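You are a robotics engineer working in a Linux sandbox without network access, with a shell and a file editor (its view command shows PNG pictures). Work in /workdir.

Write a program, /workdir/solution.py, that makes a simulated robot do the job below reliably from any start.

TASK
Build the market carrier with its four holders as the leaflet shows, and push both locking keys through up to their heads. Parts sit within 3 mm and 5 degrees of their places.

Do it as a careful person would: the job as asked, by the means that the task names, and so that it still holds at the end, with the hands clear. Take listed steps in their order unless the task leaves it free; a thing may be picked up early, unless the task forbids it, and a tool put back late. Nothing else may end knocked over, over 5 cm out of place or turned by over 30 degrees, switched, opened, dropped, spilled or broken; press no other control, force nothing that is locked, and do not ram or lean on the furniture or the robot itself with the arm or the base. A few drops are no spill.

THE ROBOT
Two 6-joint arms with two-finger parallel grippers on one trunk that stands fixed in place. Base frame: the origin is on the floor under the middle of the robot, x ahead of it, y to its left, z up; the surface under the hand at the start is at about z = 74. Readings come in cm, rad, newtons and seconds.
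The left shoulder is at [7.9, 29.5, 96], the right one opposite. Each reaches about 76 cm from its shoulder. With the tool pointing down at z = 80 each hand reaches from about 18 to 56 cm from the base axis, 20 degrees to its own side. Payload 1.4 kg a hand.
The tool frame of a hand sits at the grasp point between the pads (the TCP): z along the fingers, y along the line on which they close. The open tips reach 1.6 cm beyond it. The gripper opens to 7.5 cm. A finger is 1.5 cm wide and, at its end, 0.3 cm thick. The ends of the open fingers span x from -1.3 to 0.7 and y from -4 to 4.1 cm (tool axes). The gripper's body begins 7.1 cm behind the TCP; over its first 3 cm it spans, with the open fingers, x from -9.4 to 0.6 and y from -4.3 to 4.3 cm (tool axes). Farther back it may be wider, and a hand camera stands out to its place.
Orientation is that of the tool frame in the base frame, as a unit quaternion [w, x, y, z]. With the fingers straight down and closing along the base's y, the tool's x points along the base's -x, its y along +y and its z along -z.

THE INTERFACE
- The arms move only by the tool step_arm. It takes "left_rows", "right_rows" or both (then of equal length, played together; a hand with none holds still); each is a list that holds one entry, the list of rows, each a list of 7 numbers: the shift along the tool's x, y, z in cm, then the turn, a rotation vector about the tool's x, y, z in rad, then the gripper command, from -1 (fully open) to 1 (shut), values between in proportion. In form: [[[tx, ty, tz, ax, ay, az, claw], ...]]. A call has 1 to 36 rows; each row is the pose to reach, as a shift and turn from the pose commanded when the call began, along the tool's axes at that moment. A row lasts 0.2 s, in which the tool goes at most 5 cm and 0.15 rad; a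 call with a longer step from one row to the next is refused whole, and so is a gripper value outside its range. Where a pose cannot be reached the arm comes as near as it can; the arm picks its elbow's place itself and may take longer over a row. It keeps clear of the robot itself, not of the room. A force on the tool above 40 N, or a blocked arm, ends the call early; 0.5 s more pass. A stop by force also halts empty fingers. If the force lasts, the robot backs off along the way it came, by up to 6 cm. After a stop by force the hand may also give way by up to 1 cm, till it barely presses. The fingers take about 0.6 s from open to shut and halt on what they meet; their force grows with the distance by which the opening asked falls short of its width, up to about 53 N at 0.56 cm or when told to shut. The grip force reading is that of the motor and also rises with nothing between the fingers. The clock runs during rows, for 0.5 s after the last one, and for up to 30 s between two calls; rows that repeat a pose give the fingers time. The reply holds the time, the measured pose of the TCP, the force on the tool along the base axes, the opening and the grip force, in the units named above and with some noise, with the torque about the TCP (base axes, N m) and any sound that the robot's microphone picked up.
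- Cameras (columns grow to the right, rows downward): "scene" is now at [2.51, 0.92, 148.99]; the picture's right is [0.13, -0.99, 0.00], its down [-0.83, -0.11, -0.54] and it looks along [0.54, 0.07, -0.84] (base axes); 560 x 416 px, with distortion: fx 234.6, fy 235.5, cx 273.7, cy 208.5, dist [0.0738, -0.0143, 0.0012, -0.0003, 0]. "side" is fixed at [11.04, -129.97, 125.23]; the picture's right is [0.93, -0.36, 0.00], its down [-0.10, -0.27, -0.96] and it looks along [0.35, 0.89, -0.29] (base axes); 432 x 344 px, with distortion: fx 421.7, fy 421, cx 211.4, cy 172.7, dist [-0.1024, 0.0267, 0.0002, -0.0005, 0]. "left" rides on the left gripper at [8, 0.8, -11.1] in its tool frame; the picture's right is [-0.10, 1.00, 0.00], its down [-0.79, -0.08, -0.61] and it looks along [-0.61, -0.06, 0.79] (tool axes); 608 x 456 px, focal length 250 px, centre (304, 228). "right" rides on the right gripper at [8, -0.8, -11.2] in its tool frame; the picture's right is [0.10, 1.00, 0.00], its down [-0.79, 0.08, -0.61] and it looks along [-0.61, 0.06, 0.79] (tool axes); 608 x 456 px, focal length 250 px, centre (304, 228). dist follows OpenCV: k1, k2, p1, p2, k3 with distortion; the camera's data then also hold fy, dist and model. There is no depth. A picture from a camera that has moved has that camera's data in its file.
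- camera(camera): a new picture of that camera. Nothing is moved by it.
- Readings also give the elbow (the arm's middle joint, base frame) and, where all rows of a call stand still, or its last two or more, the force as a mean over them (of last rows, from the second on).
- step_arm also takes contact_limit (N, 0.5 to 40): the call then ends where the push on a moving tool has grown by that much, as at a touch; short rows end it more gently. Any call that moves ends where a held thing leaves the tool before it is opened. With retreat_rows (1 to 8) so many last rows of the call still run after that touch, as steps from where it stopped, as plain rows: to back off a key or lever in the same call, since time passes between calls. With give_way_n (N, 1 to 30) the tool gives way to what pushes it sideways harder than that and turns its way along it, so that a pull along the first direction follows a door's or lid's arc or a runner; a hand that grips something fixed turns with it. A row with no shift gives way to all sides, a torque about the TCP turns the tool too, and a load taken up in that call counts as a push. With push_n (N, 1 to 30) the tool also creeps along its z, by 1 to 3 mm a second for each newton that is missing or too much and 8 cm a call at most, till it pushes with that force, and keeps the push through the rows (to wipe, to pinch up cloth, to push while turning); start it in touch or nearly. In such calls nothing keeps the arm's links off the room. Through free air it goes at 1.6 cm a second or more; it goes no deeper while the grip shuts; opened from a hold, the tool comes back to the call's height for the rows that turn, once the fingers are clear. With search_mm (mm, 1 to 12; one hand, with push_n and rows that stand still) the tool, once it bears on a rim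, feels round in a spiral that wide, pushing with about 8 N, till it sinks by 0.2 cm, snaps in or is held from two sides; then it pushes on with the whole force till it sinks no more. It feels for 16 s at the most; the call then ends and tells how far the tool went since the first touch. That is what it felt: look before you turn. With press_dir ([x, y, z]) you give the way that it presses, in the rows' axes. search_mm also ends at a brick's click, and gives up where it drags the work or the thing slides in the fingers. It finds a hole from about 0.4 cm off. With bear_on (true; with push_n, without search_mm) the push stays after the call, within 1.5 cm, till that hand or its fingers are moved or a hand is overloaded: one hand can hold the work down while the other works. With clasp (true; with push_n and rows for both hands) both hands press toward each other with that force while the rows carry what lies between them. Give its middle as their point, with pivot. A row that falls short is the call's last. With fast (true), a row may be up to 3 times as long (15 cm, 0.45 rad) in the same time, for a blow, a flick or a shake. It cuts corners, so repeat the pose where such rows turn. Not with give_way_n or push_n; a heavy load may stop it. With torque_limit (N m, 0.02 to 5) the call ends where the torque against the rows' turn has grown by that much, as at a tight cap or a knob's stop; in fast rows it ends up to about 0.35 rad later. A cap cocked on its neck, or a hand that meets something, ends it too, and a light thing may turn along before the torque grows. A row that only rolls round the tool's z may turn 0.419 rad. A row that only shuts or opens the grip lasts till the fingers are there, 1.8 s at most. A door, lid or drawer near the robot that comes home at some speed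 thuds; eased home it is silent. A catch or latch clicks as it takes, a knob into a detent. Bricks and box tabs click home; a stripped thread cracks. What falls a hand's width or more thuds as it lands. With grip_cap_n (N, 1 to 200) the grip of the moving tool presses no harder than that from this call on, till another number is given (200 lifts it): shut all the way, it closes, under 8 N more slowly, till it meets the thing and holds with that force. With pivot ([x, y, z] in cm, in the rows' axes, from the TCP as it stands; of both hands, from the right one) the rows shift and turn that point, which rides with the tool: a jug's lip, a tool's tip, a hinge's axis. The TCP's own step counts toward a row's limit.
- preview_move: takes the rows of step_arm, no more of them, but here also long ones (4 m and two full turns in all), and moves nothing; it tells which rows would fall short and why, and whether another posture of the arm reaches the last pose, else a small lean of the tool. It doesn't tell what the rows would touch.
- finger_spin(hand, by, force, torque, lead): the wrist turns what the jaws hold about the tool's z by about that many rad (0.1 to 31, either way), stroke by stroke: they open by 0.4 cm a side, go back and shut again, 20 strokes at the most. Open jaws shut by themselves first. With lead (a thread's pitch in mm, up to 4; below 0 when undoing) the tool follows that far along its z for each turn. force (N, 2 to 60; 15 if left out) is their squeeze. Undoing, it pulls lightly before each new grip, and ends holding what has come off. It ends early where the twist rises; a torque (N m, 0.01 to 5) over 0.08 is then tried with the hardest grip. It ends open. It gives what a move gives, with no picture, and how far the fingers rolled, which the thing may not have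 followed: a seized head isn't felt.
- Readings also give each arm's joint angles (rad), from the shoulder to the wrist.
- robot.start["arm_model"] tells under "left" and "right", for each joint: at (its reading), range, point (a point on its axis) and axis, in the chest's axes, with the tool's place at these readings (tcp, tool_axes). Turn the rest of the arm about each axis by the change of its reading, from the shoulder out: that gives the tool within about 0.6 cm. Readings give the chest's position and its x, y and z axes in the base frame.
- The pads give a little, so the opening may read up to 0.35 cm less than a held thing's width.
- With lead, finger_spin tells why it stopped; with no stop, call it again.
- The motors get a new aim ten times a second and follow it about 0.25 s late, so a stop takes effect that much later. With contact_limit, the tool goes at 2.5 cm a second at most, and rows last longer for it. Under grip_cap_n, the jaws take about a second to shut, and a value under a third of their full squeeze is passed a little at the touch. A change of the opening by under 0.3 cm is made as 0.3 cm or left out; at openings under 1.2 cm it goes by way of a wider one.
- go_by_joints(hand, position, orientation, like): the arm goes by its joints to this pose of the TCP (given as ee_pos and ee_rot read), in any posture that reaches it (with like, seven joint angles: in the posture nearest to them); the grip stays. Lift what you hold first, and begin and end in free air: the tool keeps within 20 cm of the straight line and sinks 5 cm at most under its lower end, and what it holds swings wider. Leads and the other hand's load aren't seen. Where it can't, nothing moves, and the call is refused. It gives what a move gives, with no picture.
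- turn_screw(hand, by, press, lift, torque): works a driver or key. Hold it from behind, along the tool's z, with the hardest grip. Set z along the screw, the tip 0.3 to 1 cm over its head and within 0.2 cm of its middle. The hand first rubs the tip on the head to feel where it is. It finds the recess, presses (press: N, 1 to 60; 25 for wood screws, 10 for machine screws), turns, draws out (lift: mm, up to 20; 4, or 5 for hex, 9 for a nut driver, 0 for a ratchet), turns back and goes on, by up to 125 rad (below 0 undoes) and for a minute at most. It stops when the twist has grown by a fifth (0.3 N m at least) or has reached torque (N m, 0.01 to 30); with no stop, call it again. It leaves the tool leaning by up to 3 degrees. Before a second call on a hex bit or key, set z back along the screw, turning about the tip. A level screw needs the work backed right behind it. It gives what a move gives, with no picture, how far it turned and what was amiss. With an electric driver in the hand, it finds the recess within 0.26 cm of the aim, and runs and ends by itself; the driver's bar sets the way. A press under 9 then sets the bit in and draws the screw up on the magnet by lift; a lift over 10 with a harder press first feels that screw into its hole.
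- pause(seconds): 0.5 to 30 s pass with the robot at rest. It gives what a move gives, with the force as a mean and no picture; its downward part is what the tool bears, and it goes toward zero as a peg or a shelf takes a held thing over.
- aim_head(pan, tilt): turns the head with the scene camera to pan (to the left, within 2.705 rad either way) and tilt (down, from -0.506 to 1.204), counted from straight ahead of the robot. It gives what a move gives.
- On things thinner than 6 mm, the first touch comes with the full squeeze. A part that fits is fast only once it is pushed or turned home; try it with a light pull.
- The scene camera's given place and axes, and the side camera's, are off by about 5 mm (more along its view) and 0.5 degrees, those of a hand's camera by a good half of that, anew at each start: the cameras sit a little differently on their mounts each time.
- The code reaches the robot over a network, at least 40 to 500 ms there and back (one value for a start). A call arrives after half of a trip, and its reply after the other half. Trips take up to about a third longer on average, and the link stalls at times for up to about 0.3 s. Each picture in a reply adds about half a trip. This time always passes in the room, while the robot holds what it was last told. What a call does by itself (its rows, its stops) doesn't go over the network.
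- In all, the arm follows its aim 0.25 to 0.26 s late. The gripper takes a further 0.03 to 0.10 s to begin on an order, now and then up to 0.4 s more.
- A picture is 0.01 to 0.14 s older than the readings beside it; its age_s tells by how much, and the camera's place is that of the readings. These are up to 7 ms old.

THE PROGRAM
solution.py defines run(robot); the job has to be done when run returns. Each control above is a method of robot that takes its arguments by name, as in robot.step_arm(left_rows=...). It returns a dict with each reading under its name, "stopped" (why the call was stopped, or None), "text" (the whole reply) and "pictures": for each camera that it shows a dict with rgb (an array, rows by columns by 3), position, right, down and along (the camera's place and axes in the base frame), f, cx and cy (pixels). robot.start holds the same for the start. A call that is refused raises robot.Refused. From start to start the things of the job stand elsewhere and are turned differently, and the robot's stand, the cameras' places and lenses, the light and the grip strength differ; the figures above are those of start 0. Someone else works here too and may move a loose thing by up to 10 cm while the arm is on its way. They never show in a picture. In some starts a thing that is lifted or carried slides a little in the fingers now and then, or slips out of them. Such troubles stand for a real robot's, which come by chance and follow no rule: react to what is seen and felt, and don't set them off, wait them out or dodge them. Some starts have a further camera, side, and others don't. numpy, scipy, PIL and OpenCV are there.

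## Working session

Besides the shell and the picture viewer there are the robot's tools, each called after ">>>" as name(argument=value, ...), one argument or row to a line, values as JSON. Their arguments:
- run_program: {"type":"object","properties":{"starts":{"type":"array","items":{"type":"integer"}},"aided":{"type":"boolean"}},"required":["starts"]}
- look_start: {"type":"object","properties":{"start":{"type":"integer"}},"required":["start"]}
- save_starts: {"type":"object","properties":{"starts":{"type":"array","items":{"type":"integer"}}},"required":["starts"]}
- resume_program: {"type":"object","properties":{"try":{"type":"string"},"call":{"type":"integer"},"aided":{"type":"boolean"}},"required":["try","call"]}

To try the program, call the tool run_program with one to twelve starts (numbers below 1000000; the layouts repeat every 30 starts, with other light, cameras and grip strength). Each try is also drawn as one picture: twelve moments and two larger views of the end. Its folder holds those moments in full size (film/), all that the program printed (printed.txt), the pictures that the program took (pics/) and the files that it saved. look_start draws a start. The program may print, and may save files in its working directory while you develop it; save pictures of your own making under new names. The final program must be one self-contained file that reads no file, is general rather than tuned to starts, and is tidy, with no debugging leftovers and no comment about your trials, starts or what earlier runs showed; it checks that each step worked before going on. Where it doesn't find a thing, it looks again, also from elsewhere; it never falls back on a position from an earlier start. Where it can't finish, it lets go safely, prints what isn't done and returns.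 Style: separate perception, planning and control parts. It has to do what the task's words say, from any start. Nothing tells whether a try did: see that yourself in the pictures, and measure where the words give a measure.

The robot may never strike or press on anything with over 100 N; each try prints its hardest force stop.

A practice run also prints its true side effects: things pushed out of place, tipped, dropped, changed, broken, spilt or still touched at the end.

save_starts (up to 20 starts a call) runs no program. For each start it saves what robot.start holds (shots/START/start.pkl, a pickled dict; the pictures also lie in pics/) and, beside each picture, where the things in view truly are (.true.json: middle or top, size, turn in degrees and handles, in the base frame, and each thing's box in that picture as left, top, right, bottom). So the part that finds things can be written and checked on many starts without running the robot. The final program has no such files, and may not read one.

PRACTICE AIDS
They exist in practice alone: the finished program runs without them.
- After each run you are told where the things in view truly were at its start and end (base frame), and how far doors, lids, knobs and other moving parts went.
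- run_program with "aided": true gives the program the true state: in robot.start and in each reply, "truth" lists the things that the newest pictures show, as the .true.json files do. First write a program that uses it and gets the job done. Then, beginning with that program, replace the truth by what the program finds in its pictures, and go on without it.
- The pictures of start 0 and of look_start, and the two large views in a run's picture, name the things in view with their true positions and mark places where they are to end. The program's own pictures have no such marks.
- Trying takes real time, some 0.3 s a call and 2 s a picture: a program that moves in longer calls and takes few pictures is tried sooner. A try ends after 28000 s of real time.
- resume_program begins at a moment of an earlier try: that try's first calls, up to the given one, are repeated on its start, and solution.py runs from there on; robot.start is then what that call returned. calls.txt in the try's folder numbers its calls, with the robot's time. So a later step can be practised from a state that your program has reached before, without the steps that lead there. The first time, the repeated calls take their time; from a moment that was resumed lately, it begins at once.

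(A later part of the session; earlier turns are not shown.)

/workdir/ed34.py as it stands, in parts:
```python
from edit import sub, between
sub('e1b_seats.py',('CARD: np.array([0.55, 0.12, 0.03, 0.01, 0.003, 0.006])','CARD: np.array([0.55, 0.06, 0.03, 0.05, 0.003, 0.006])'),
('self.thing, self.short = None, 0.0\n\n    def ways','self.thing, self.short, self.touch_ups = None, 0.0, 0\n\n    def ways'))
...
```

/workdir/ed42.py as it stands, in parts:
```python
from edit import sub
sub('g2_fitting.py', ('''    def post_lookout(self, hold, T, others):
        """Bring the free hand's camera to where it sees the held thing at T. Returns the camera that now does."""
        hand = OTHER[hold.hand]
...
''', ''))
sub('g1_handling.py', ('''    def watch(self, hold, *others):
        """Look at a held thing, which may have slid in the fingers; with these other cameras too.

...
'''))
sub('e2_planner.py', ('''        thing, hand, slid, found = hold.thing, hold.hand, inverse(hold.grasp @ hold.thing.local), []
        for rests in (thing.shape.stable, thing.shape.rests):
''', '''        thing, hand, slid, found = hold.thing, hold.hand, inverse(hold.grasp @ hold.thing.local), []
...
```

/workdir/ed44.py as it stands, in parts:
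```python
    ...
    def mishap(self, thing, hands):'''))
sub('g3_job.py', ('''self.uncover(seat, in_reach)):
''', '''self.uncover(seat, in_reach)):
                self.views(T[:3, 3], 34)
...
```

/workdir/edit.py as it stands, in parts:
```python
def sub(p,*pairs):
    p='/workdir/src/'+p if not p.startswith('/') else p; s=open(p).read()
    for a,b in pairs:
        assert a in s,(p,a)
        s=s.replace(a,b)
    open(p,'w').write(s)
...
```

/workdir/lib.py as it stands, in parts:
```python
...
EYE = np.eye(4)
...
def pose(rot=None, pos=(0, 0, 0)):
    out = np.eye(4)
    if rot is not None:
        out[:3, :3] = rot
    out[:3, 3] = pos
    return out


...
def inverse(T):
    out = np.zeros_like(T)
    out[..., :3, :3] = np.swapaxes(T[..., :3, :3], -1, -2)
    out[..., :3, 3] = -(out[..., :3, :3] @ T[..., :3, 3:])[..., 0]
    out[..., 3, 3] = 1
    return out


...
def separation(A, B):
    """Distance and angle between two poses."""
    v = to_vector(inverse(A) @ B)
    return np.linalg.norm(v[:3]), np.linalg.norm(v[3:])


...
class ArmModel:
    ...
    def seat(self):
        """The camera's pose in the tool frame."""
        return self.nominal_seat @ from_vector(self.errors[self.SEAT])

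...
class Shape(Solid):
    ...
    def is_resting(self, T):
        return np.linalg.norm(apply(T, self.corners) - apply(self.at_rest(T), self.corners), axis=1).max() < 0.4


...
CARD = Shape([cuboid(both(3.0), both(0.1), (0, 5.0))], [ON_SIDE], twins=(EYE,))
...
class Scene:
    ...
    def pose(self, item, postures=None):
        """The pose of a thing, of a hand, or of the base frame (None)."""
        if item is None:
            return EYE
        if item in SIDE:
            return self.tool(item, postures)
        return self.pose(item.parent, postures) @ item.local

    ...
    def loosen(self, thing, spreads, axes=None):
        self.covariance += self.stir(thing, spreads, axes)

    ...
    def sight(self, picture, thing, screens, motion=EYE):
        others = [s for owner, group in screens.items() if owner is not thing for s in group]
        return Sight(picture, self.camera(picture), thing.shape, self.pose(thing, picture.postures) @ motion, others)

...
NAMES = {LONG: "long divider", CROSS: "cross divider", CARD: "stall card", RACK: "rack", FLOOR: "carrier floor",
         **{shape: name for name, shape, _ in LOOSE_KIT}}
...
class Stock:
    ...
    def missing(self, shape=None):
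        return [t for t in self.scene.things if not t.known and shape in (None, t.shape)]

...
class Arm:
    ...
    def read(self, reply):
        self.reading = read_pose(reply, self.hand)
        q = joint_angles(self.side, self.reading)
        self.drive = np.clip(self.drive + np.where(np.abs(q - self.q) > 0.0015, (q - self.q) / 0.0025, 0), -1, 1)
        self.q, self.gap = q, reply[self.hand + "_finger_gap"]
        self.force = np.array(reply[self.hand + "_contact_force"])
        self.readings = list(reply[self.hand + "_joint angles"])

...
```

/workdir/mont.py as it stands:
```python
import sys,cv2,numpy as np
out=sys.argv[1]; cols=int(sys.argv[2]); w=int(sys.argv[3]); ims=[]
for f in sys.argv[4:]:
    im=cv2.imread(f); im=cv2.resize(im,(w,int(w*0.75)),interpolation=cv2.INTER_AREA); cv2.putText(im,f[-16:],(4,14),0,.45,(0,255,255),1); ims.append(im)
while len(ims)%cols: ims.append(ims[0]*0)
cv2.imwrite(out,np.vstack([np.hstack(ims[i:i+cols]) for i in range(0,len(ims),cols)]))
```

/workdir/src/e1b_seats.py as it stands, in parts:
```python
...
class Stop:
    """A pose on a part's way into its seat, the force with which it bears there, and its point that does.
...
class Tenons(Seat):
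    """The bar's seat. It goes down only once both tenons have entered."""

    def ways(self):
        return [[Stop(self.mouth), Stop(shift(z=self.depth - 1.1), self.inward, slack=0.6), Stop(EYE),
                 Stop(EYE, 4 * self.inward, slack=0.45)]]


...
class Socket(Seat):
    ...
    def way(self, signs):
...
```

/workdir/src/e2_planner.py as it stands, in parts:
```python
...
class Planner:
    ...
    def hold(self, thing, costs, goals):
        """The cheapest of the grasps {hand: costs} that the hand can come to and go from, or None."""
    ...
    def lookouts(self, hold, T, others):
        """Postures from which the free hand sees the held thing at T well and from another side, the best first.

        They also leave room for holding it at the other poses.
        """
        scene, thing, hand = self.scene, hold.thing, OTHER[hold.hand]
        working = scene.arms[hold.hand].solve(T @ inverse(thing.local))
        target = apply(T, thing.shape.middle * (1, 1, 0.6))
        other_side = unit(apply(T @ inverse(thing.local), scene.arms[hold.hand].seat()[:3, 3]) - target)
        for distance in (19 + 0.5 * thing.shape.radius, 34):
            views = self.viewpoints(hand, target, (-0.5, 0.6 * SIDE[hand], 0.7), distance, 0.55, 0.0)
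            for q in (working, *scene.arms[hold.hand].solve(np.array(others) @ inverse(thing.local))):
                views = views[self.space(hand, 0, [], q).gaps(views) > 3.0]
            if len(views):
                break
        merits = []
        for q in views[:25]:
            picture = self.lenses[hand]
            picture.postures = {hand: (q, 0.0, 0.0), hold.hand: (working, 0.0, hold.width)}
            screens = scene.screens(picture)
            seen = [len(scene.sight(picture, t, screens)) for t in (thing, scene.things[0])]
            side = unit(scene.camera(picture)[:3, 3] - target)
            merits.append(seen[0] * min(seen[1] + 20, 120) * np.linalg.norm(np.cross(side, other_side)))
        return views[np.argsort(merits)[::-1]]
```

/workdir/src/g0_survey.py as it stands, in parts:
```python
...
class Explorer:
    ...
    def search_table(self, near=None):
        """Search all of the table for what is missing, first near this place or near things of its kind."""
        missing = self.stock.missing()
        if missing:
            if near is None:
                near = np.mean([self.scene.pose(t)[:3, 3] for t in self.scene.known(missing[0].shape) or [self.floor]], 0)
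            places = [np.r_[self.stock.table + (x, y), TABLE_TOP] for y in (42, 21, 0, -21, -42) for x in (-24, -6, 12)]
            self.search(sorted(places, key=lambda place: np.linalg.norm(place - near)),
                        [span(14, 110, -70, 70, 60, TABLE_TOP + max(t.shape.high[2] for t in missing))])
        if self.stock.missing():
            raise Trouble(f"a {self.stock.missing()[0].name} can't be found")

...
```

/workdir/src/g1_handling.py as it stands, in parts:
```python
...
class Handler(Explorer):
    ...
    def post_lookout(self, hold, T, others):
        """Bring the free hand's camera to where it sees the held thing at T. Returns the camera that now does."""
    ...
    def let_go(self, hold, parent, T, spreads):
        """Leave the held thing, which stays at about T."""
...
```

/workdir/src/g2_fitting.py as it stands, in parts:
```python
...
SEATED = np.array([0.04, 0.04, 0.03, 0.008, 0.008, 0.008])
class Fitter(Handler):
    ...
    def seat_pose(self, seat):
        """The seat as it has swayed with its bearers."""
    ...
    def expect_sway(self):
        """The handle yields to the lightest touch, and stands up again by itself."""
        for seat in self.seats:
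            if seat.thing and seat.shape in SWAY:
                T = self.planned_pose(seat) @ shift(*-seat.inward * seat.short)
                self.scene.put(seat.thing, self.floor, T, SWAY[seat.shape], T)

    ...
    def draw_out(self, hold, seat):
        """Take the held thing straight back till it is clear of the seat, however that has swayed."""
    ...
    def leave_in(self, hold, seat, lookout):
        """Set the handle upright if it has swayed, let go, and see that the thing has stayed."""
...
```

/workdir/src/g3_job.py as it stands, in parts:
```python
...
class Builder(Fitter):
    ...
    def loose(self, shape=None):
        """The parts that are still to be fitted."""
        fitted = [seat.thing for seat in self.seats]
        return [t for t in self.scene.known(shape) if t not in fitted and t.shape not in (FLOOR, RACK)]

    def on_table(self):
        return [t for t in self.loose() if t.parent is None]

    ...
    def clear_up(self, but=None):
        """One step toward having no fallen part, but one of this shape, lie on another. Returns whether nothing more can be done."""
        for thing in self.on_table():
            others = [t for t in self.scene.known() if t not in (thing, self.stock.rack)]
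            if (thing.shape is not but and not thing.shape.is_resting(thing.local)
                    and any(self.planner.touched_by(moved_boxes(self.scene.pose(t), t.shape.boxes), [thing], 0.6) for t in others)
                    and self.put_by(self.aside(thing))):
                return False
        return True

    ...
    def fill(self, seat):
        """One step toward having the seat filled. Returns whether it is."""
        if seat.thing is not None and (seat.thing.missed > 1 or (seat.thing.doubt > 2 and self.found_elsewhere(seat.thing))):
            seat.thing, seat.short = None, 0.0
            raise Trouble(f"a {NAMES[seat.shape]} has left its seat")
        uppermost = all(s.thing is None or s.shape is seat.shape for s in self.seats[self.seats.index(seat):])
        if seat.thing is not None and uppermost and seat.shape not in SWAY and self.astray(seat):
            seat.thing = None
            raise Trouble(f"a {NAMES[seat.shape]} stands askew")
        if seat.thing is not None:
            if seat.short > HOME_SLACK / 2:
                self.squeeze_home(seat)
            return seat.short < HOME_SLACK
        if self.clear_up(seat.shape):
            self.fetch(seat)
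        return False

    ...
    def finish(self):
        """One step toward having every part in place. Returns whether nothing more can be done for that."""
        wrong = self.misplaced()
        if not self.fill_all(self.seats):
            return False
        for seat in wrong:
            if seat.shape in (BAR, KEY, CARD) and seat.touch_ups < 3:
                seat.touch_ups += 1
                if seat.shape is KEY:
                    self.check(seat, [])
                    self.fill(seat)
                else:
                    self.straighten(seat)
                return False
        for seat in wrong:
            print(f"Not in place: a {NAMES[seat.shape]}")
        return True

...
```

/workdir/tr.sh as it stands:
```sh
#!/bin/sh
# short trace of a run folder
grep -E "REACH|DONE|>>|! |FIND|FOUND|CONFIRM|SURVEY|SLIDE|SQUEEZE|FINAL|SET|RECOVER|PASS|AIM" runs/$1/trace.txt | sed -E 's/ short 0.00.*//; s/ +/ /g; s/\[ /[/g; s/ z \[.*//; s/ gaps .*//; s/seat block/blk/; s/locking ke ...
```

View /tmp/m.png

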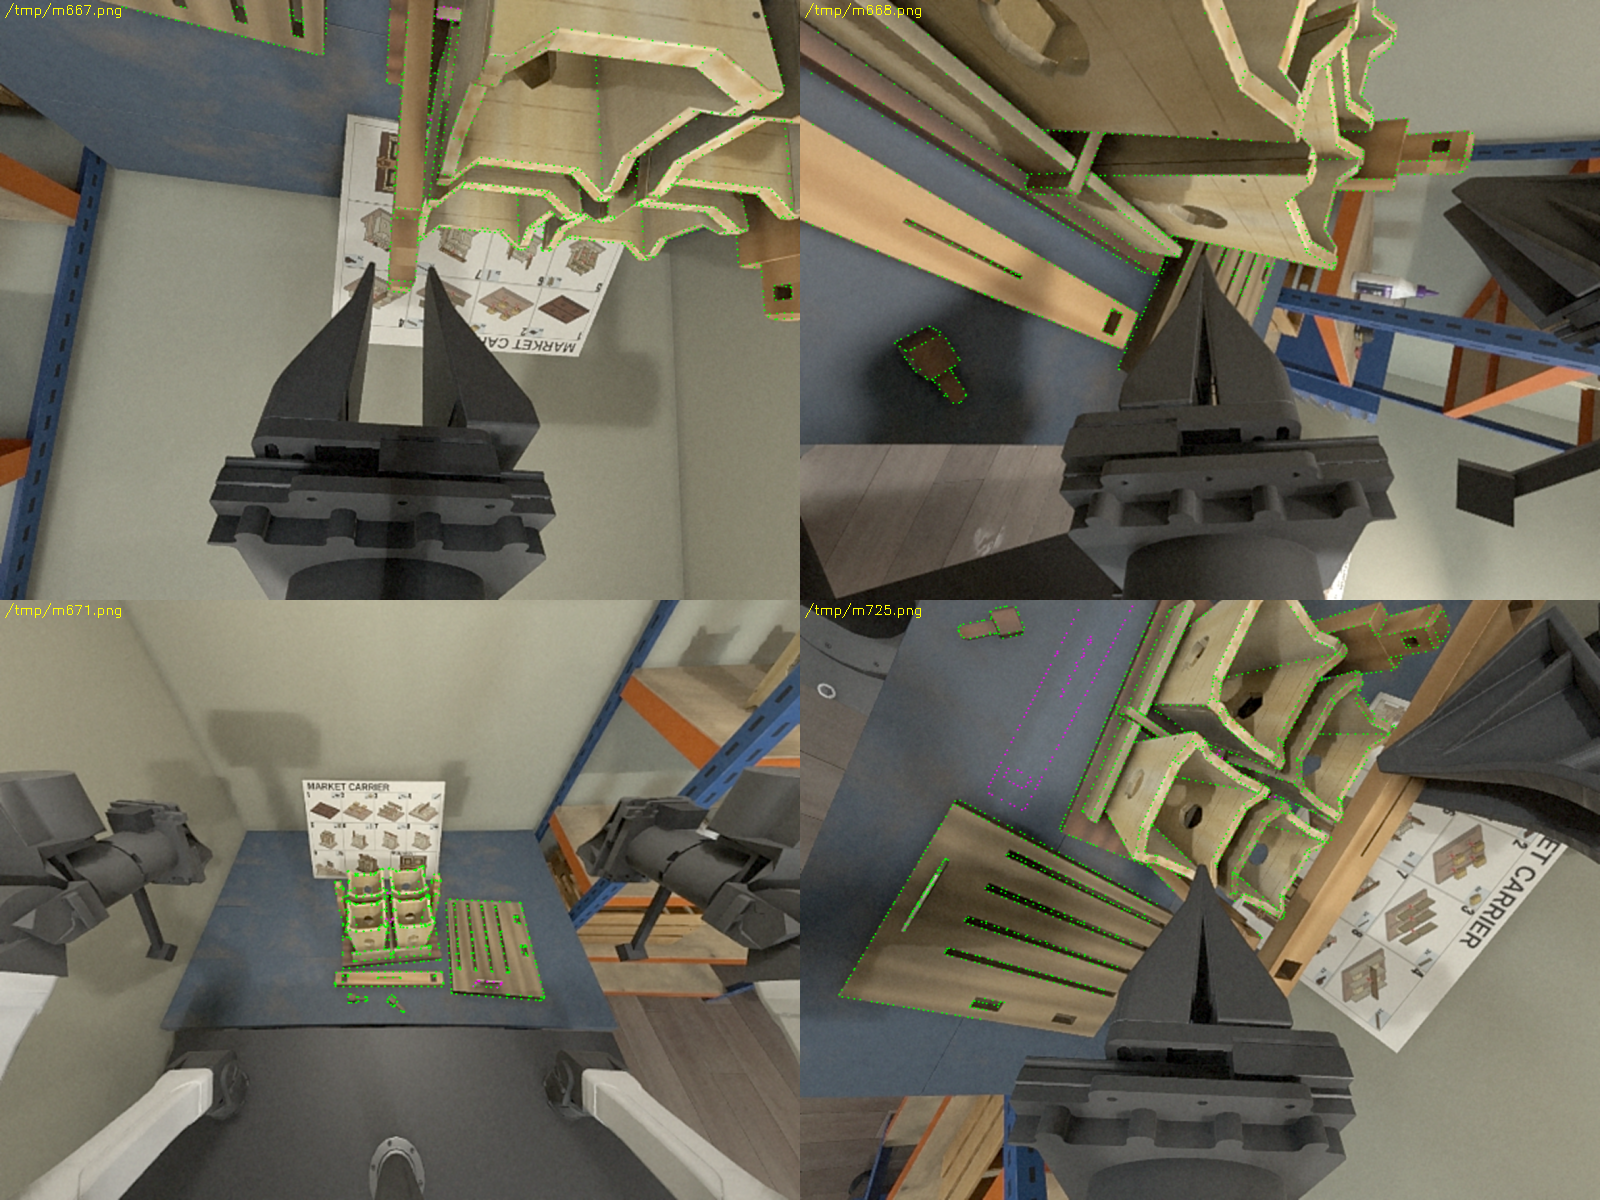

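```bash
cd /workdir; sed -n "470,566p" runs/054_start185/trace.txt | cut -c1-130 | grep -v "try\|o[0-9]*l [0-9]" | head -70; cd runs/054_start185; python3 ../../mont.py /tmp/m.png 3 640 o314.jpg o315.jpg o318.jpg o319.jpg o322.jpg o323.jpg
```

```text
    o322l MISS fl - !bar #760 [-0.5 -0.2 31.6|-0.5 1.0 -0.5] sway[-0. -0.  0.] 
    o323r 103/113 fl 88/114 #761 [0.8 1.0 29.8|-0.6 -3.6 -0.5] sway[-0.4 -1.1 -0.1] 
    worked False #761 [0.8 1.0 29.8|-0.6 -3.6 -0.5] sway[-0.4 -1.1 -0.1] F[ 1. -1.  4.]
    o325r 111/117 fl 87/114 #766 [0.2 1.3 38.2|0.4 -1.1 0.3] sway[ 1.1 -0.4 -0. ] 
    start #767 [-0.8 0.0 41.5|-0.1 -0.0 0.0] sway[ 1.1 -0.4 -0. ] 
    o327r 92/98 fl 88/112 #770 [0.5 0.7 30.4|-0.7 -3.5 -0.5] sway[ 0.6 -1.3 -0.1] 
    worked False #770 [0.5 0.7 30.4|-0.7 -3.5 -0.5] sway[ 0.6 -1.3 -0.1] F[-0.  0.  4.]
    o329r 104/112 fl 90/111 #775 [0.1 0.6 35.7|0.5 -1.1 0.3] sway[ 1.3 -0.6 -0. ] 
    start #776 [-0.1 0.2 40.7|0.1 -0.1 0.2] sway[ 1.3 -0.6 -0. ] 
    o331r 90/95 fl 85/110 #779 [0.4 0.8 30.9|-0.7 -3.2 -0.5] sway[ 0.7 -1.  -0. ] 
    worked False #779 [0.4 0.8 30.9|-0.7 -3.2 -0.5] sway[ 0.7 -1.  -0. ] F[-0. -1.  3.]
    o333r 98/103 fl 86/112 #784 [-1.0 1.5 40.1|0.0 -0.9 0.3] sway[ 1.3 -0.5 -0. ] 
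    start #785 [0.3 -0.5 41.7|0.0 -0.1 0.4] sway[ 1.3 -0.5 -0. ] 
    o335r 93/97 fl 87/113 #788 [-0.1 -0.2 19.8|0.7 -0.5 0.2] sway[ 3.6 -0.6  0.2] 
    worked True #788 [-0.1 -0.2 19.8|0.7 -0.5 0.2] sway[ 3.6 -0.6  0.2] F[-1.  0.  1.]
    start #788 [-0.1 -0.2 19.8|0.7 -0.5 0.2] sway[ 3.6 -0.6  0.2] 
    o337r 86/93 fl 90/112 #791 [-1.3 0.4 7.7|-0.5 3.0 -0.8] sway[ 3.9 -0.9 -0.1] 
    worked False #791 [-1.3 0.4 7.7|-0.5 3.0 -0.8] sway[ 3.9 -0.9 -0.1] F[-1.  0.  7.]
    o339r 106/113 fl 88/113 #796 [-0.1 -0.6 40.7|-0.0 -0.2 -0.1] sway[-0.2 -1.   0. ] 
    start #796 [-0.1 -0.6 40.7|-0.0 -0.2 -0.1] sway[-0.2 -1.   0. ] 
    o341r 88/94 fl 91/115 #799 [0.2 -0.2 18.9|0.7 -0.8 0.3] sway[ 1.3 -0.2  0.2] 
    worked True #799 [0.2 -0.2 18.9|0.7 -0.8 0.3] sway[ 1.3 -0.2  0.2] F[1. 1. 1.]
    start #799 [0.2 -0.2 18.9|0.7 -0.8 0.3] sway[ 1.3 -0.2  0.2] 
    o343r 82/90 fl 91/115 #802 [-0.9 -1.2 8.0|-0.8 2.8 -0.8] sway[ 1.6 -0.3 -0.1] 
    worked False #802 [-0.9 -1.2 8.0|-0.8 2.8 -0.8] sway[ 1.6 -0.3 -0.1] F[-2.  2.  7.]
    o345r 100/106 fl 90/115 #807 [-1.3 1.2 39.4|-0.0 -0.1 0.0] sway[ 1.4 -0.7 -0. ] 
    start #811 [0.0 -0.6 41.5|-0.1 -0.3 0.3] sway[ 1.4 -0.7 -0. ] 
    o347r 90/95 fl 89/115 #814 [-0.2 1.0 31.4|-1.8 -2.8 -0.4] sway[-0.1 -2.8  0.2] 
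    worked False #814 [-0.2 1.0 31.4|-1.8 -2.8 -0.4] sway[-0.1 -2.8  0.2] F[-2. -1.  4.]
    o349r 93/98 fl 91/114 #819 [-0.4 1.9 36.7|0.6 -0.8 0.4] sway[ 1.4  0.2 -0.1] 
    start #824 [-0.7 -1.6 42.8|-0.2 0.3 -0.1] sway[ 1.4  0.2 -0.1] 
    o351r 91/96 fl 90/113 #827 [1.1 0.4 17.7|1.0 -1.0 0.4] sway[2.7 0.5 0.5] 
    worked True #827 [1.1 0.4 17.7|1.0 -1.0 0.4] sway[2.7 0.5 0.5] F[1. 1. 1.]
    start #827 [1.1 0.4 17.7|1.0 -1.0 0.4] sway[2.7 0.5 0.5] 
    o353r 82/90 fl 90/115 #830 [-0.4 0.4 7.5|-0.7 2.9 -0.7] sway[ 1.3 -0.4 -0. ] 
    worked False #830 [-0.4 0.4 7.5|-0.7 2.9 -0.7] sway[ 1.3 -0.4 -0. ] F[0. 1. 7.]
    o355r 97/103 fl 93/114 #835 [-1.0 0.5 40.6|-0.1 -0.1 0.1] sway[ 0.9 -0.5 -0. ] 
    start #836 [-0.2 0.5 40.0|-0.1 -0.3 0.1] sway[ 0.9 -0.5 -0. ] 
    o357r 89/95 fl 90/113 #839 [0.5 1.1 18.8|1.2 -0.6 0.2] sway[2.2 0.8 0.5] 
    worked True #839 [0.5 1.1 18.8|1.2 -0.6 0.2] sway[2.2 0.8 0.5] F[-1.  0.  1.]
    start #839 [0.5 1.1 18.8|1.2 -0.6 0.2] sway[2.2 0.8 0.5] 
    o359r 87/93 fl 86/113 #842 [-0.6 1.3 9.2|-1.5 1.9 -1.4] sway[-1.2 -0.6  0.4] 
    worked False #842 [-0.6 1.3 9.2|-1.5 1.9 -1.4] sway[-1.2 -0.6  0.4] F[-1.  0.  4.]
    o361r 96/100 fl 90/115 #847 [-8.9 0.9 40.9|0.6 -0.4 0.3] sway[ 9.6 -0.8 -0.8] 
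    o363r 101/110 fl 93/121 #854 [0.2 1.2 39.2|0.3 -0.5 0.3] sway[ 9.7 -0.7 -0.8] 
    start #857 [-0.3 -0.4 40.4|-0.3 0.1 0.3] sway[ 9.7 -0.7 -0.8] 
    o365r 94/103 fl 92/115 #860 [1.2 1.3 33.0|-0.9 -2.6 -0.6] sway[ 7.8 -1.1 -0.7] 
    worked False #860 [1.2 1.3 33.0|-0.9 -2.6 -0.6] sway[ 7.8 -1.1 -0.7] F[-1. -1.  4.]
    o367r 92/99 fl 88/115 #865 [-6.7 0.8 37.1|0.3 -1.2 0.3] sway[ 9.1 -0.3 -0.8] 
    o369r 108/114 fl 92/120 #872 [0.5 -1.7 39.2|-0.7 -0.1 0.2] sway[ 9.2 -0.9 -0.7] 
    start #873 [-0.0 -0.1 38.9|0.2 -0.0 0.1] sway[ 9.2 -0.9 -0.7] 
    o371r 95/101 fl 89/114 #876 [8.0 -0.1 33.5|-1.1 -1.8 -0.8] sway[-0.8 -0.9 -0. ] 
    worked False #876 [8.0 -0.1 33.5|-1.1 -1.8 -0.8] sway[-0.8 -0.9 -0. ] F[-1.  2.  3.]
>> Mishap: the handle bar won't go into its seat
RECOVER #879
  SET [48.4 45.9 81.1] up1
    o373s 28/33 fl 41/45 #883
    o375s 26/32 fl 41/45 #886
    lower [48.4 45.9 81.1]
    held [0.9 0.2 2.6|-0.4 30.3 -0.2] gap 3.36
    o377s 39/61 fl 41/45 #895
```

View /tmp/m.png

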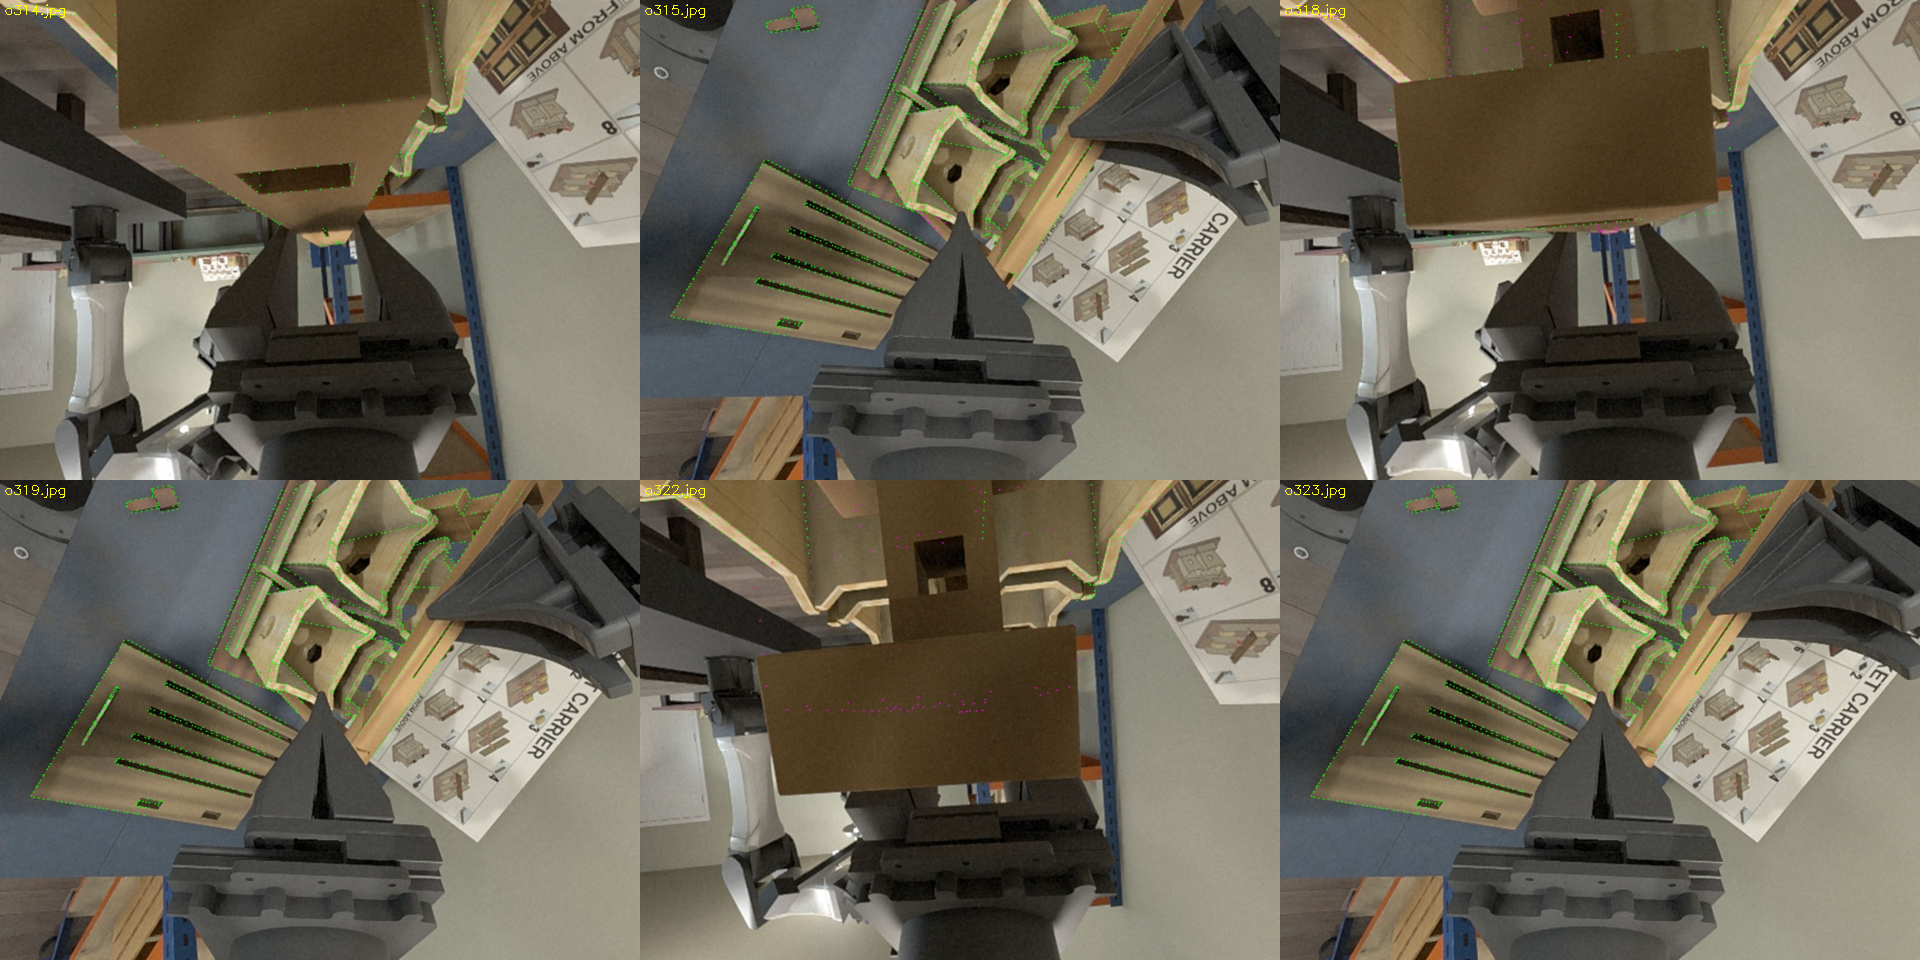

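```bash
cd /workdir; for k in "handle bar" "stall card" "locking key" upright "long divider" "cross divider" holder "seat block"; do echo -n "$k: "; cat runs/04[4-9]*/trace.txt runs/05*/trace.txt 2>/dev/null | grep "DONE $k" | sed -E 's/.*tries ([0-9]+).*/\1/' | sort -n | uniq -c | awk '{printf "%s×%s ", $2,$1}'; echo; done; for r in 184 190; do grep -B14 -A16 "askew" runs/054_start$r/trace.txt | cut -c1-135; echo; done
```

```text
handle bar: 1×62 2×1 
stall card: 1×59 2×1 3×1 
locking key: 1×122 2×4 
upright: 1×120 2×8 3×2 
long divider: 1×205 2×1 
cross divider: 1×65 2×1 
holder: 1×265 
seat block: 1×268 2×4 3×1 
    o221r 61/79 fl 110/117 #534 [-2.0 -1.5 43.2|-0.0 0.3 -0.2]  
    o222s 21/28 fl 58/68 #535 [-2.5 -1.5 43.3|-0.0 0.5 -0.2]  
    o223r 62/78 fl 107/114 #537 [-2.3 -1.4 43.2|0.0 0.4 -0.1]  
    o224l 80/130 fl 199/282 #538 [-4.0 -1.5 44.0|0.1 1.0 -0.0]  
   try 1
    o225r 59/77 fl 77/88 #540 [3.3 3.1 17.8|11.9 -3.1 0.2]  
    o226l 97/129 fl 159/249 #541 [3.4 2.9 18.0|11.9 -3.1 0.2]  
    start #541 [3.4 2.9 18.0|11.9 -3.1 0.2]  
    o227r 35/52 fl 62/71 #543 [-0.3 0.4 0.6|0.1 -0.3 -0.0]  
    o228l 58/83 fl 144/232 #544 [-0.5 0.4 0.3|0.1 -0.1 -0.0]  
    worked True #544 [-0.5 0.4 0.3|0.1 -0.1 -0.0]  F[4. 2. 3.]
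    o229r 85/114 fl 114/145 #548 [-0.0 -0.1 -0.0|0.2 -0.3 -0.0]  
    o230l 74/110 fl 147/237 #549 [-0.3 -0.1 0.0|0.1 -0.1 -0.0]  
  DONE long divider tries 1 short 0.00 [39.3, 0.0, 77.4] 93.0 0 [75.0, 79.8]
>> Mishap: a long divider stands askew
RECOVER #549
    o231s 19/21 fl 78/93 #552
REACH #552 t1188 long divider [57.6  3.9 78.9] left c1.73 w0.8 [1.6 0.  3.7] z [ 0.1 -0.9 -0.5]
    o232s 18/20 fl 79/93 #553
    o233l 31/39 fl 64/75 #555
    o234s 20/22 fl 77/93 #556
    o235l 19/34 fl 31/38 #558
    o236s 12/17 fl 75/92 #559
    at [-0.7 1.1 2.0|0.7 0.4 -1.0]
    o237l 34/52 fl 43/56 #569
    held [-0.3 -0.1 0.3|0.1 -0.1 -0.8] gap 0.64
  INSERT [ 0.  -9.4  1. ] z [ 0.1 -0.9 -0.5]
    o238l 33/51 fl 49/61 #571 [-3.2 -0.4 42.3|0.7 1.2 0.1]  
    o239s 25/28 fl 83/100 #572 [-2.8 -0.4 41.2|0.7 0.5 0.0]  
    o240l 34/53 fl 52/65 #574 [-0.4 2.0 43.9|0.3 0.2 -0.2]  
    o241s 26/30 fl 80/100 #575 [-0.0 2.0 43.2|0.3 -0.3 -0.2]  

    o136r 111/127 fl 189/246 #336 [5.0 1.5 20.6|11.8 -4.0 0.5]  
    o137l 19/35 fl 77/114 !div #341 [3.5 3.1 19.9|12.4 -3.4 0.3]  
    o138r 114/129 fl 180/224 #342 [3.5 3.0 19.9|12.2 -3.4 0.3]  
    start #342 [3.5 3.0 19.9|12.2 -3.4 0.3]  
    o139l 17/29 fl 59/91 #344 [2.4 -2.6 1.6|0.1 1.2 -0.1]  
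    o140r 81/94 fl 160/195 #345 [-0.0 -1.5 1.9|-0.1 1.3 -0.4]  
    worked False #345 [-0.0 -1.5 1.9|-0.1 1.3 -0.4]  F[ 5. -1.  1.]
    start #345 [-0.0 -1.5 1.9|-0.1 1.3 -0.4]  
    o141l 20/27 fl 45/79 #348 [2.3 -1.7 -1.4|0.2 -1.2 -0.0]  
    o142r 73/85 fl 163/196 #349 [-0.3 -1.3 -0.4|-0.2 -0.6 -0.1]  
    worked True #349 [-0.3 -1.3 -0.4|-0.2 -0.6 -0.1]  F[ 5. -2.  1.]
    o143l 37/49 fl 79/124 #353 [0.6 -0.8 0.4|-9.5 -0.1 0.1]  
    o144r 89/98 fl 156/190 #354 [-0.8 -1.4 0.3|-10.2 -0.1 0.0]  
  DONE long divider tries 1 short 0.00 [56.3, 4.8, 77.4] -86.0 10 [75.0, 79.8]
>> Mishap: a long divider stands askew
RECOVER #354
    o145s 26/29 fl 94/114 #357
REACH #357 t620 long divider [55.7  6.4 78.9] left c1.74 w0.8 [1.6 0.  3.7] z [ 0.1 -0.9 -0.5]
    o146s 26/29 fl 93/114 #358
    o147l 46/60 fl 159/213 #360
    o148s 27/29 fl 94/114 #361
    o149l 22/38 fl 102/136 #363
    o150s 24/26 fl 94/114 #364
    at [0.8 5.9 0.6|5.4 0.1 -8.7]
    o151l 32/47 fl 83/107 #370
    held [-1.2 -0.1 0.7|0.2 0.5 -0.7] gap 0.67
  INSERT [ 0.  -9.4  1. ] z [ 0.  -0.9 -0.5]
    o152l 30/47 fl 99/132 #372 [-1.0 2.4 35.5|1.2 -0.4 0.1]  
    o153s 24/26 fl 101/121 #373 [-0.6 2.3 35.2|1.1 -0.6 0.1]  
    o154l 30/46 fl 102/133 #375 [-1.3 0.7 44.8|-0.1 0.1 0.0]  
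    o155s 30/32 fl 98/121 #376 [-1.1 0.7 44.6|-0.2 -0.1 0.0]  
```

```bash
cd /workdir; ./tr.sh 054_start186 | grep -B12 -A12 "left its seat"; ./tr.sh 054_start188 | head -70
```

```text
#140 blk [30.1 43.6 77. ] left c1.66 w5.3 [0. 0. 2.4] ok1
#175 holder [40.3 35.3 87.8] left c0.49 w0.7 [4.2 0. 13.2] SET [45.8 40. 74. ] up1
#206 blk [33. 33.3 77.2] left c1.73 w4.4 [0. 0. 2.4] SET [24.7 48.2 74. ] up1
#235 blk [24.8 47.7 77. ] left c1.61 w4.4 [0. 0. 2.4] ok1
#276 blk [37.9 49.1 76.8] left c7.95 w4.4 [-1.5 0. 2.4] SET [33.5 44.3 74. ] up1
#307 blk [33.4 44. 77.2] left c1.52 w5.3 [0. 0. 2.4] ok1
FIND doubt #340 blk
 CONFIRM? blk [41. -3.8 76.4] up [-0. -0. 1.]
 CONFIRMED False
 CONFIRM? blk [40.9 -2.3 77.9] up [0.62 0.01 0.79]
 CONFIRMED True [41.0, -2.6, 77.9] -91.0 38 [75.0, 80.8]
 FOUND elsewhere True
>> Mishap: a blk has left its seat
RECOVER #367
#369 blk [40.9 -0.9 78.9] left c1.76 w4.4 [0. 0. 2.4]
 AIM #393 left [41. -4. 80.] ok1
#404 long [40.7 -17.6 79.1] right c2.19 w0.8 [-1.6 0. 3.7] ok1
#453 long [40.8 -21.8 79.2] right c0.77 w0.8 [-1.6 0. 3.7] ok1
#493 long [43.9 -26. 79.2] right c0.70 w0.8 [1.6 0. 3.7] ok1
#536 cross [39.7 -30.2 78.6] right c1.06 w0.7 [2.6 0. 3. ] ok1
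#576 holder [45.7 44.1 87.6] left c0.63 w0.7 [4.2 -0.7 13.2] ok1
#611 holder [53.6 29.6 87.6] left c0.53 w0.7 [4.2 -0.7 13.2] ok1
#648 holder [40.2 27.3 87.8] left c0.57 w0.7 [4.2 0. 13.2] ok1
#682 holder [61.4 46.3 87.6] left c0.83 w0.7 [4.2 -0.7 13.2] ok1
#718 upright [40.9 -46.5 94. ] right c1.41 w1.4 [0. 0. 20.] ok1

 AIM #4 left [35. 30. 116.]
 CONFIRM? upright [37.7 -29.4 78.6] up [0.66 0.75 -0. ]
 CONFIRMED True [37.8, -29.2, 78.6] 92.0 90 [76.4, 80.7]
SURVEY #51 missing [] off [] least seen [(7, 'block'), (7, 'g key')]
#51 upright [34.9 -30.7 80. ] right c0.95 w1.4 [0. -1.2 9. ] SET [27.7 -29.7 76.3] up0
#82 handle bar [36.9 0.5 76.1] right c1.35 w3.4 [0. 0. 1.4] SET [48.2 -48.2 74. ] up1
SLIDE [45. 0.2 74. ]
#112 carrier floor [44.3 -6. 76.7] right c0.32 w4.3 [-5.6 8.7 2. ]
 AIM #116 right [47. -9. 86.]
#132 blk [28.5 2.4 77. ] right c1.61 w5.3 [0. 0. 2.4] ok1
#170 blk [36. 48.1 77. ] left c1.69 w5.3 [0. 0. 2.4]
FIND #179 blk [35.9 48.7 74. ]
 CONFIRM? blk [28.4 44.2 75.6] up [0. 0. 1.]
 CONFIRMED True [28.6, 44.2, 75.6] 6.0 0 [74.0, 77.2]
 FOUND [28.4 44.1 74. ] up1.0
>> Mishap: a thing was not where it had been
RECOVER #196
#198 blk [28.5 43.5 77. ] left c1.70 w5.3 [0. 0. 2.4] ok1
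#236 blk [35.5 35.8 77. ] left c1.64 w4.4 [0. 0. 2.4] ok1
#271 blk [35.8 23.1 76.8] left c1.96 w5.3 [0. 0. 2.4]
 ! 287 stopped in row 7 (left hand): the held thing left the tool; the commanded pose is now the measured one {'stopped in row 7 (left hand)': 'the held thing left the to
>> Mishap: the left arm was stopped
RECOVER #287
FIND #289 blk [37. 22.7 74.1]
 AIM #292 left [37. 17. 102.]
 CONFIRM? blk [36.3 23.9 75.6] up [0. 0. 1.]
 CONFIRMED True [36.4, 24.0, 75.6] 83.0 0 [74.0, 77.2]
 FOUND [36.3 23.9 74. ] up1.0
#309 blk [36.3 23.9 76.9] left c2.28 w4.4 [0. 0. 2.1]
 AIM #329 right [39. -16. 84.] ok1
#347 long [50.4 -18.5 79.1] right c1.79 w0.8 [1.6 0. 3.7]
 ! 360 stopped in row 7 (right hand): the held thing left the tool; the commanded pose is now the measured one {'stopped in row 7 (right hand)': 'the held thing left the 
>> Mishap: the right arm was stopped
RECOVER #360
FIND #362 long [49.7 -18.4 76.5]
 AIM #365 right [37. -20. 97.]
 CONFIRM? long [49.9 -18.6 78.1] up [-0.07 -0.02 -1. ]
 AIM #376 right [54. -6. 94.]
 CONFIRMED True [50.0, -18.2, 78.1] -2.0 4 [75.0, 81.2]
 FOUND [50.1 -18.6 75.7] up1.0
#383 long [46.1 -18.4 79.5] right c1.66 w0.8 [-3. 0. 3.7] ok1
#420 long [47.2 -22.6 79.3] right c0.70 w0.8 [-1.6 0. 3.7]
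 ! 437 stopped in row 8 (right hand): the held thing left the tool; the commanded pose is now the measured one {'stopped in row 8 (right hand)': 'the held thing left the 
>> Mishap: the right arm was stopped
RECOVER #437
FIND #439 long [52.8 -9.5 79.6]
 AIM #442 right [55. -12. 107.]
 CONFIRM? long [49. -21.7 76.8] up [0. 1. 0.04]
 CONFIRMED True [49.1, -21.4, 76.8] 9.0 90 [76.4, 77.1]
 FOUND [49.4 -24.1 76.7] up0.0
SLIDE shove [-11.8 -6.5 0. ]
#459 long [59.5 -17.9 78.8] right c0.61 w0.0 [-11.3 1.3 5. ]
FIND #472 long [49.4 -24.1 76.7]
 CONFIRM? long [45.6 -22.5 76.7] up [0. -1. 0.02]
 CONFIRMED True [45.7, -22.2, 76.8] 9.0 90 [76.4, 77.1]
 FOUND [46. -24.9 76.6] up0.0
SLIDE shove [-13.3 -2.1 0. ]
#489 long [56.3 -19. 78.7] right c0.66 w0.0 [11.6 -1.3 4.6]
FIND #505 long [46. -24.9 76.7]
 CONFIRM? long [45.6 -22.6 76.7] up [0. -1. 0.02]
 CONFIRMED True [45.7, -22.2, 76.8] 9.0 90 [76.4, 77.1]
 FOUND [46. -24.9 76.6] up0.0
SLIDE shove [-13.3 -2.1 0. ]
#522 long [56.3 -20.3 78.8] right c0.57 w0.0 [11.4 -1.4 3.3]
 AIM #526 right [54. -22. 87.]
FIND #537 long [45.9 -24.9 76.7]
 CONFIRM? long [45.6 -22.6 76.7] up [0. -1. 0.02]
 CONFIRMED True [45.7, -22.3, 76.8] 9.0 90 [76.4, 77.1]
 FOUND [46. -24.9 76.6] up0.0
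```

```bash
cd /workdir; cat > ed45.py <<'EOF'
from edit import sub
sub('e1b_seats.py', ('''    """The bar's seat. It goes down only once both tenons have entered."""''',
 '''    """The bar's seat. It goes down only once both tenons have entered, and slides the last of the way by itself if need be."""'),
 ('''Stop(EYE, 4 * self.inward, slack=0.45)]]''', '''Stop(EYE, 4 * self.inward, slack=2.0)]]'''))
sub('e2_planner.py', ('''    def lookouts(self, hold, T, others):
        """Postures from which the free hand sees the held thing at T well and from another side, the best first.

        They also leave room for holding it at the other poses.
''', '''    def lookouts(self, hold, T, others, bearers):
        """Postures from which the free hand sees the held thing at T well and from another side, the best first.

        They also show the floor and the bearers, and leave room for holding the thing at the other poses.
'''), ('''            seen = [len(scene.sight(picture, t, screens)) for t in (thing, scene.things[0])]
''', '''            seen = np.array([len(scene.sight(picture, t, screens)) for t in (thing, scene.things[0], *bearers)])
'''), ('''seen[0] * min(seen[1] + 20, 120) * np''', '''seen[0] * np.minimum(seen[1:] + 20, 120).prod() * np'''),
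 ('''    @property
    def chosen(self):''', '''    @property
    def slid(self):
        """Where the held thing would be had it not slid in the fingers, seen from where it is."""
        return inverse(self.grasp @ self.thing.local)

    @property
    def chosen(self):'''),
 ('''hold.thing, hold.hand, inverse(hold.grasp @ hold.thing.local), []''', '''hold.thing, hold.hand, hold.slid, []'''))
sub('g1_handling.py', ('''def post_lookout(self, hold, T, others):''', '''def post_lookout(self, hold, T, others, bearers=()):'''),
 ('''self.planner.lookouts(hold, T, others)[:3]''', '''self.planner.lookouts(hold, T, others, bearers)[:3]'''))
sub('g2_fitting.py', ('''            self.let_go(hold, self.floor, T, SEATED * max(1, sinking / 0.1))
''', '''            self.let_go(hold, self.floor, T, SEATED)
'''), ('''                seat.thing, seat.short = thing, short
                self.expect_sway()
''', '''                seat.thing, seat.short = thing, short
                self.expect_sway()
                self.scene.loosen(thing, SEATED * sinking / 0.1, T)
'''), ('''        T = self.seat_pose(seat)
        ways = self.planner''', '''        T, bearers = self.seat_pose(seat), [bearer.thing for bearer in seat.bearers]
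        ways = self.planner'''),
 ('''[T @ way[0].pose for way in ways])''', '''[T @ way[0].pose for way in ways], bearers)'''),
 ('''                return self.leave_in(hold, seat, lookout)
            self.draw_out(hold, seat)
''', '''                return self.leave_in(hold, seat, lookout)
            self.draw_out(hold, seat)
            if thing.shape is not CARD and (separation(EYE, hold.slid)[1] > 0.3 or any(t.doubt > 4 for t in bearers)):
                break
'''))
sub('g3_job.py', ('''        """One step toward having no fallen part, but one of this shape, lie on another. Returns whether nothing more can be done."""
        for thing in self.on_table():
''', '''        """One step toward having no loose part, but one of this shape, lie on another. Returns whether nothing more can be done."""
        for thing in self.loose():
'''), ('''            if (thing.shape is not but and not thing.shape.is_resting(thing.local)
''', '''            if (thing.shape is not but and thing.parent is not self.stock.rack and not thing.shape.is_resting(self.scene.pose(thing))
'''), ('''f"a {NAMES[seat.shape]} has left its seat"''', '''f"one {NAMES[seat.shape]} has left its seat"'''),
 ('''f"Not in place: a {NAMES[seat.shape]}"''', '''f"Not in place: {NAMES[seat.shape]}"'''))
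sub('g0_survey.py', ('''f"a {self.stock.missing()[0].name} can't be found"''', '''f"one {self.stock.missing()[0].name} can't be found"'''))
EOF
python3 ed45.py && python3 lint.py; grep -B22 "FIND doubt" runs/054_start186/trace.txt | cut -c1-140
```

```text
    o115l 90/114 fl - #314
    o116s 17/20 fl 131/156 #315
    at [0.4 0.9 1.0|0.1 0.0 0.1]
    o117l 92/113 fl - #320
    held [-1.0 -0.0 -0.8|-0.2 0.2 -0.1] gap 5.15
  INSERT [5.6 5.  0.8] z [ 0.3  0.  -1. ]
    o118l 96/111 fl 360/389 #322 [5.5 -71.0 139.7|-12.3 8.3 5.2]  
    o119s - fl 112/133 #323 [5.5 -71.0 139.7|-12.3 8.3 5.2]  
    o120l 94/113 fl 378/448 #325 [1.1 -1.3 29.7|-0.7 0.0 -0.0]  
    o121s - fl 89/105 #326 [1.1 -1.3 29.7|-0.7 0.0 -0.0]  
    o122l 95/113 fl 385/453 #328 [0.7 -1.8 29.7|-0.8 0.0 0.0]  
    o123r 56/63 fl 231/274 #329 [0.8 -1.5 29.9|-0.6 -0.1 0.1]  
   try 1
    o124l 98/114 fl 341/404 #331 [4.3 4.7 17.0|6.0 -6.1 0.4]  
    o125r 52/63 fl 207/245 #332 [4.3 4.7 17.1|6.0 -6.2 0.5]  
    start #332 [4.3 4.7 17.1|6.0 -6.2 0.5]  
    o126l 101/110 fl 311/380 #334 [-0.1 -0.2 0.3|-0.3 0.0 -0.1]  
    o127r 43/49 fl 170/214 !blo #335 [-0.1 -0.2 0.4|-0.2 0.0 -0.1]  
    worked True #335 [-0.1 -0.2 0.4|-0.2 0.0 -0.1]  F[ 2. -2.  2.]
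    o128l 99/108 fl 342/433 !blo #339 [-0.1 -0.1 0.1|-0.1 -0.1 -0.0]  
    o129r 63/74 fl 172/216 !blo #340 [-0.1 -0.1 0.2|-0.1 -0.1 -0.0]  
  DONE seat block tries 1 short 0.00 [41.0, 7.1, 76.4] 90.0 0 [74.8, 78.0]
FIND doubt #340 seat block
  File "/workdir/ed45.py", line 4
    ('''Stop(EYE, 4 * self.inward, slack=0.45)]]''', '''Stop(EYE, 4 * self.inward, slack=2.0)]]'''))
                                              ^
SyntaxError: closing parenthesis ']' does not match opening parenthesis '(' on line 2
```

```bash
cd /workdir; python3 - <<'EOF'
s=open('ed45.py').read()
s=s.replace('''if need be."""'),''','''if need be."""\'\'\'),''')
open('ed45.py','w').write(s)
EOF
python3 ed45.py && python3 lint.py; cd runs/054_start186; python3 ../../mont.py /tmp/m.png 2 760 o125.jpg o127.jpg o128.jpg o129.jpg
```

```text
undefined set() set() unused set() long lines 0
```

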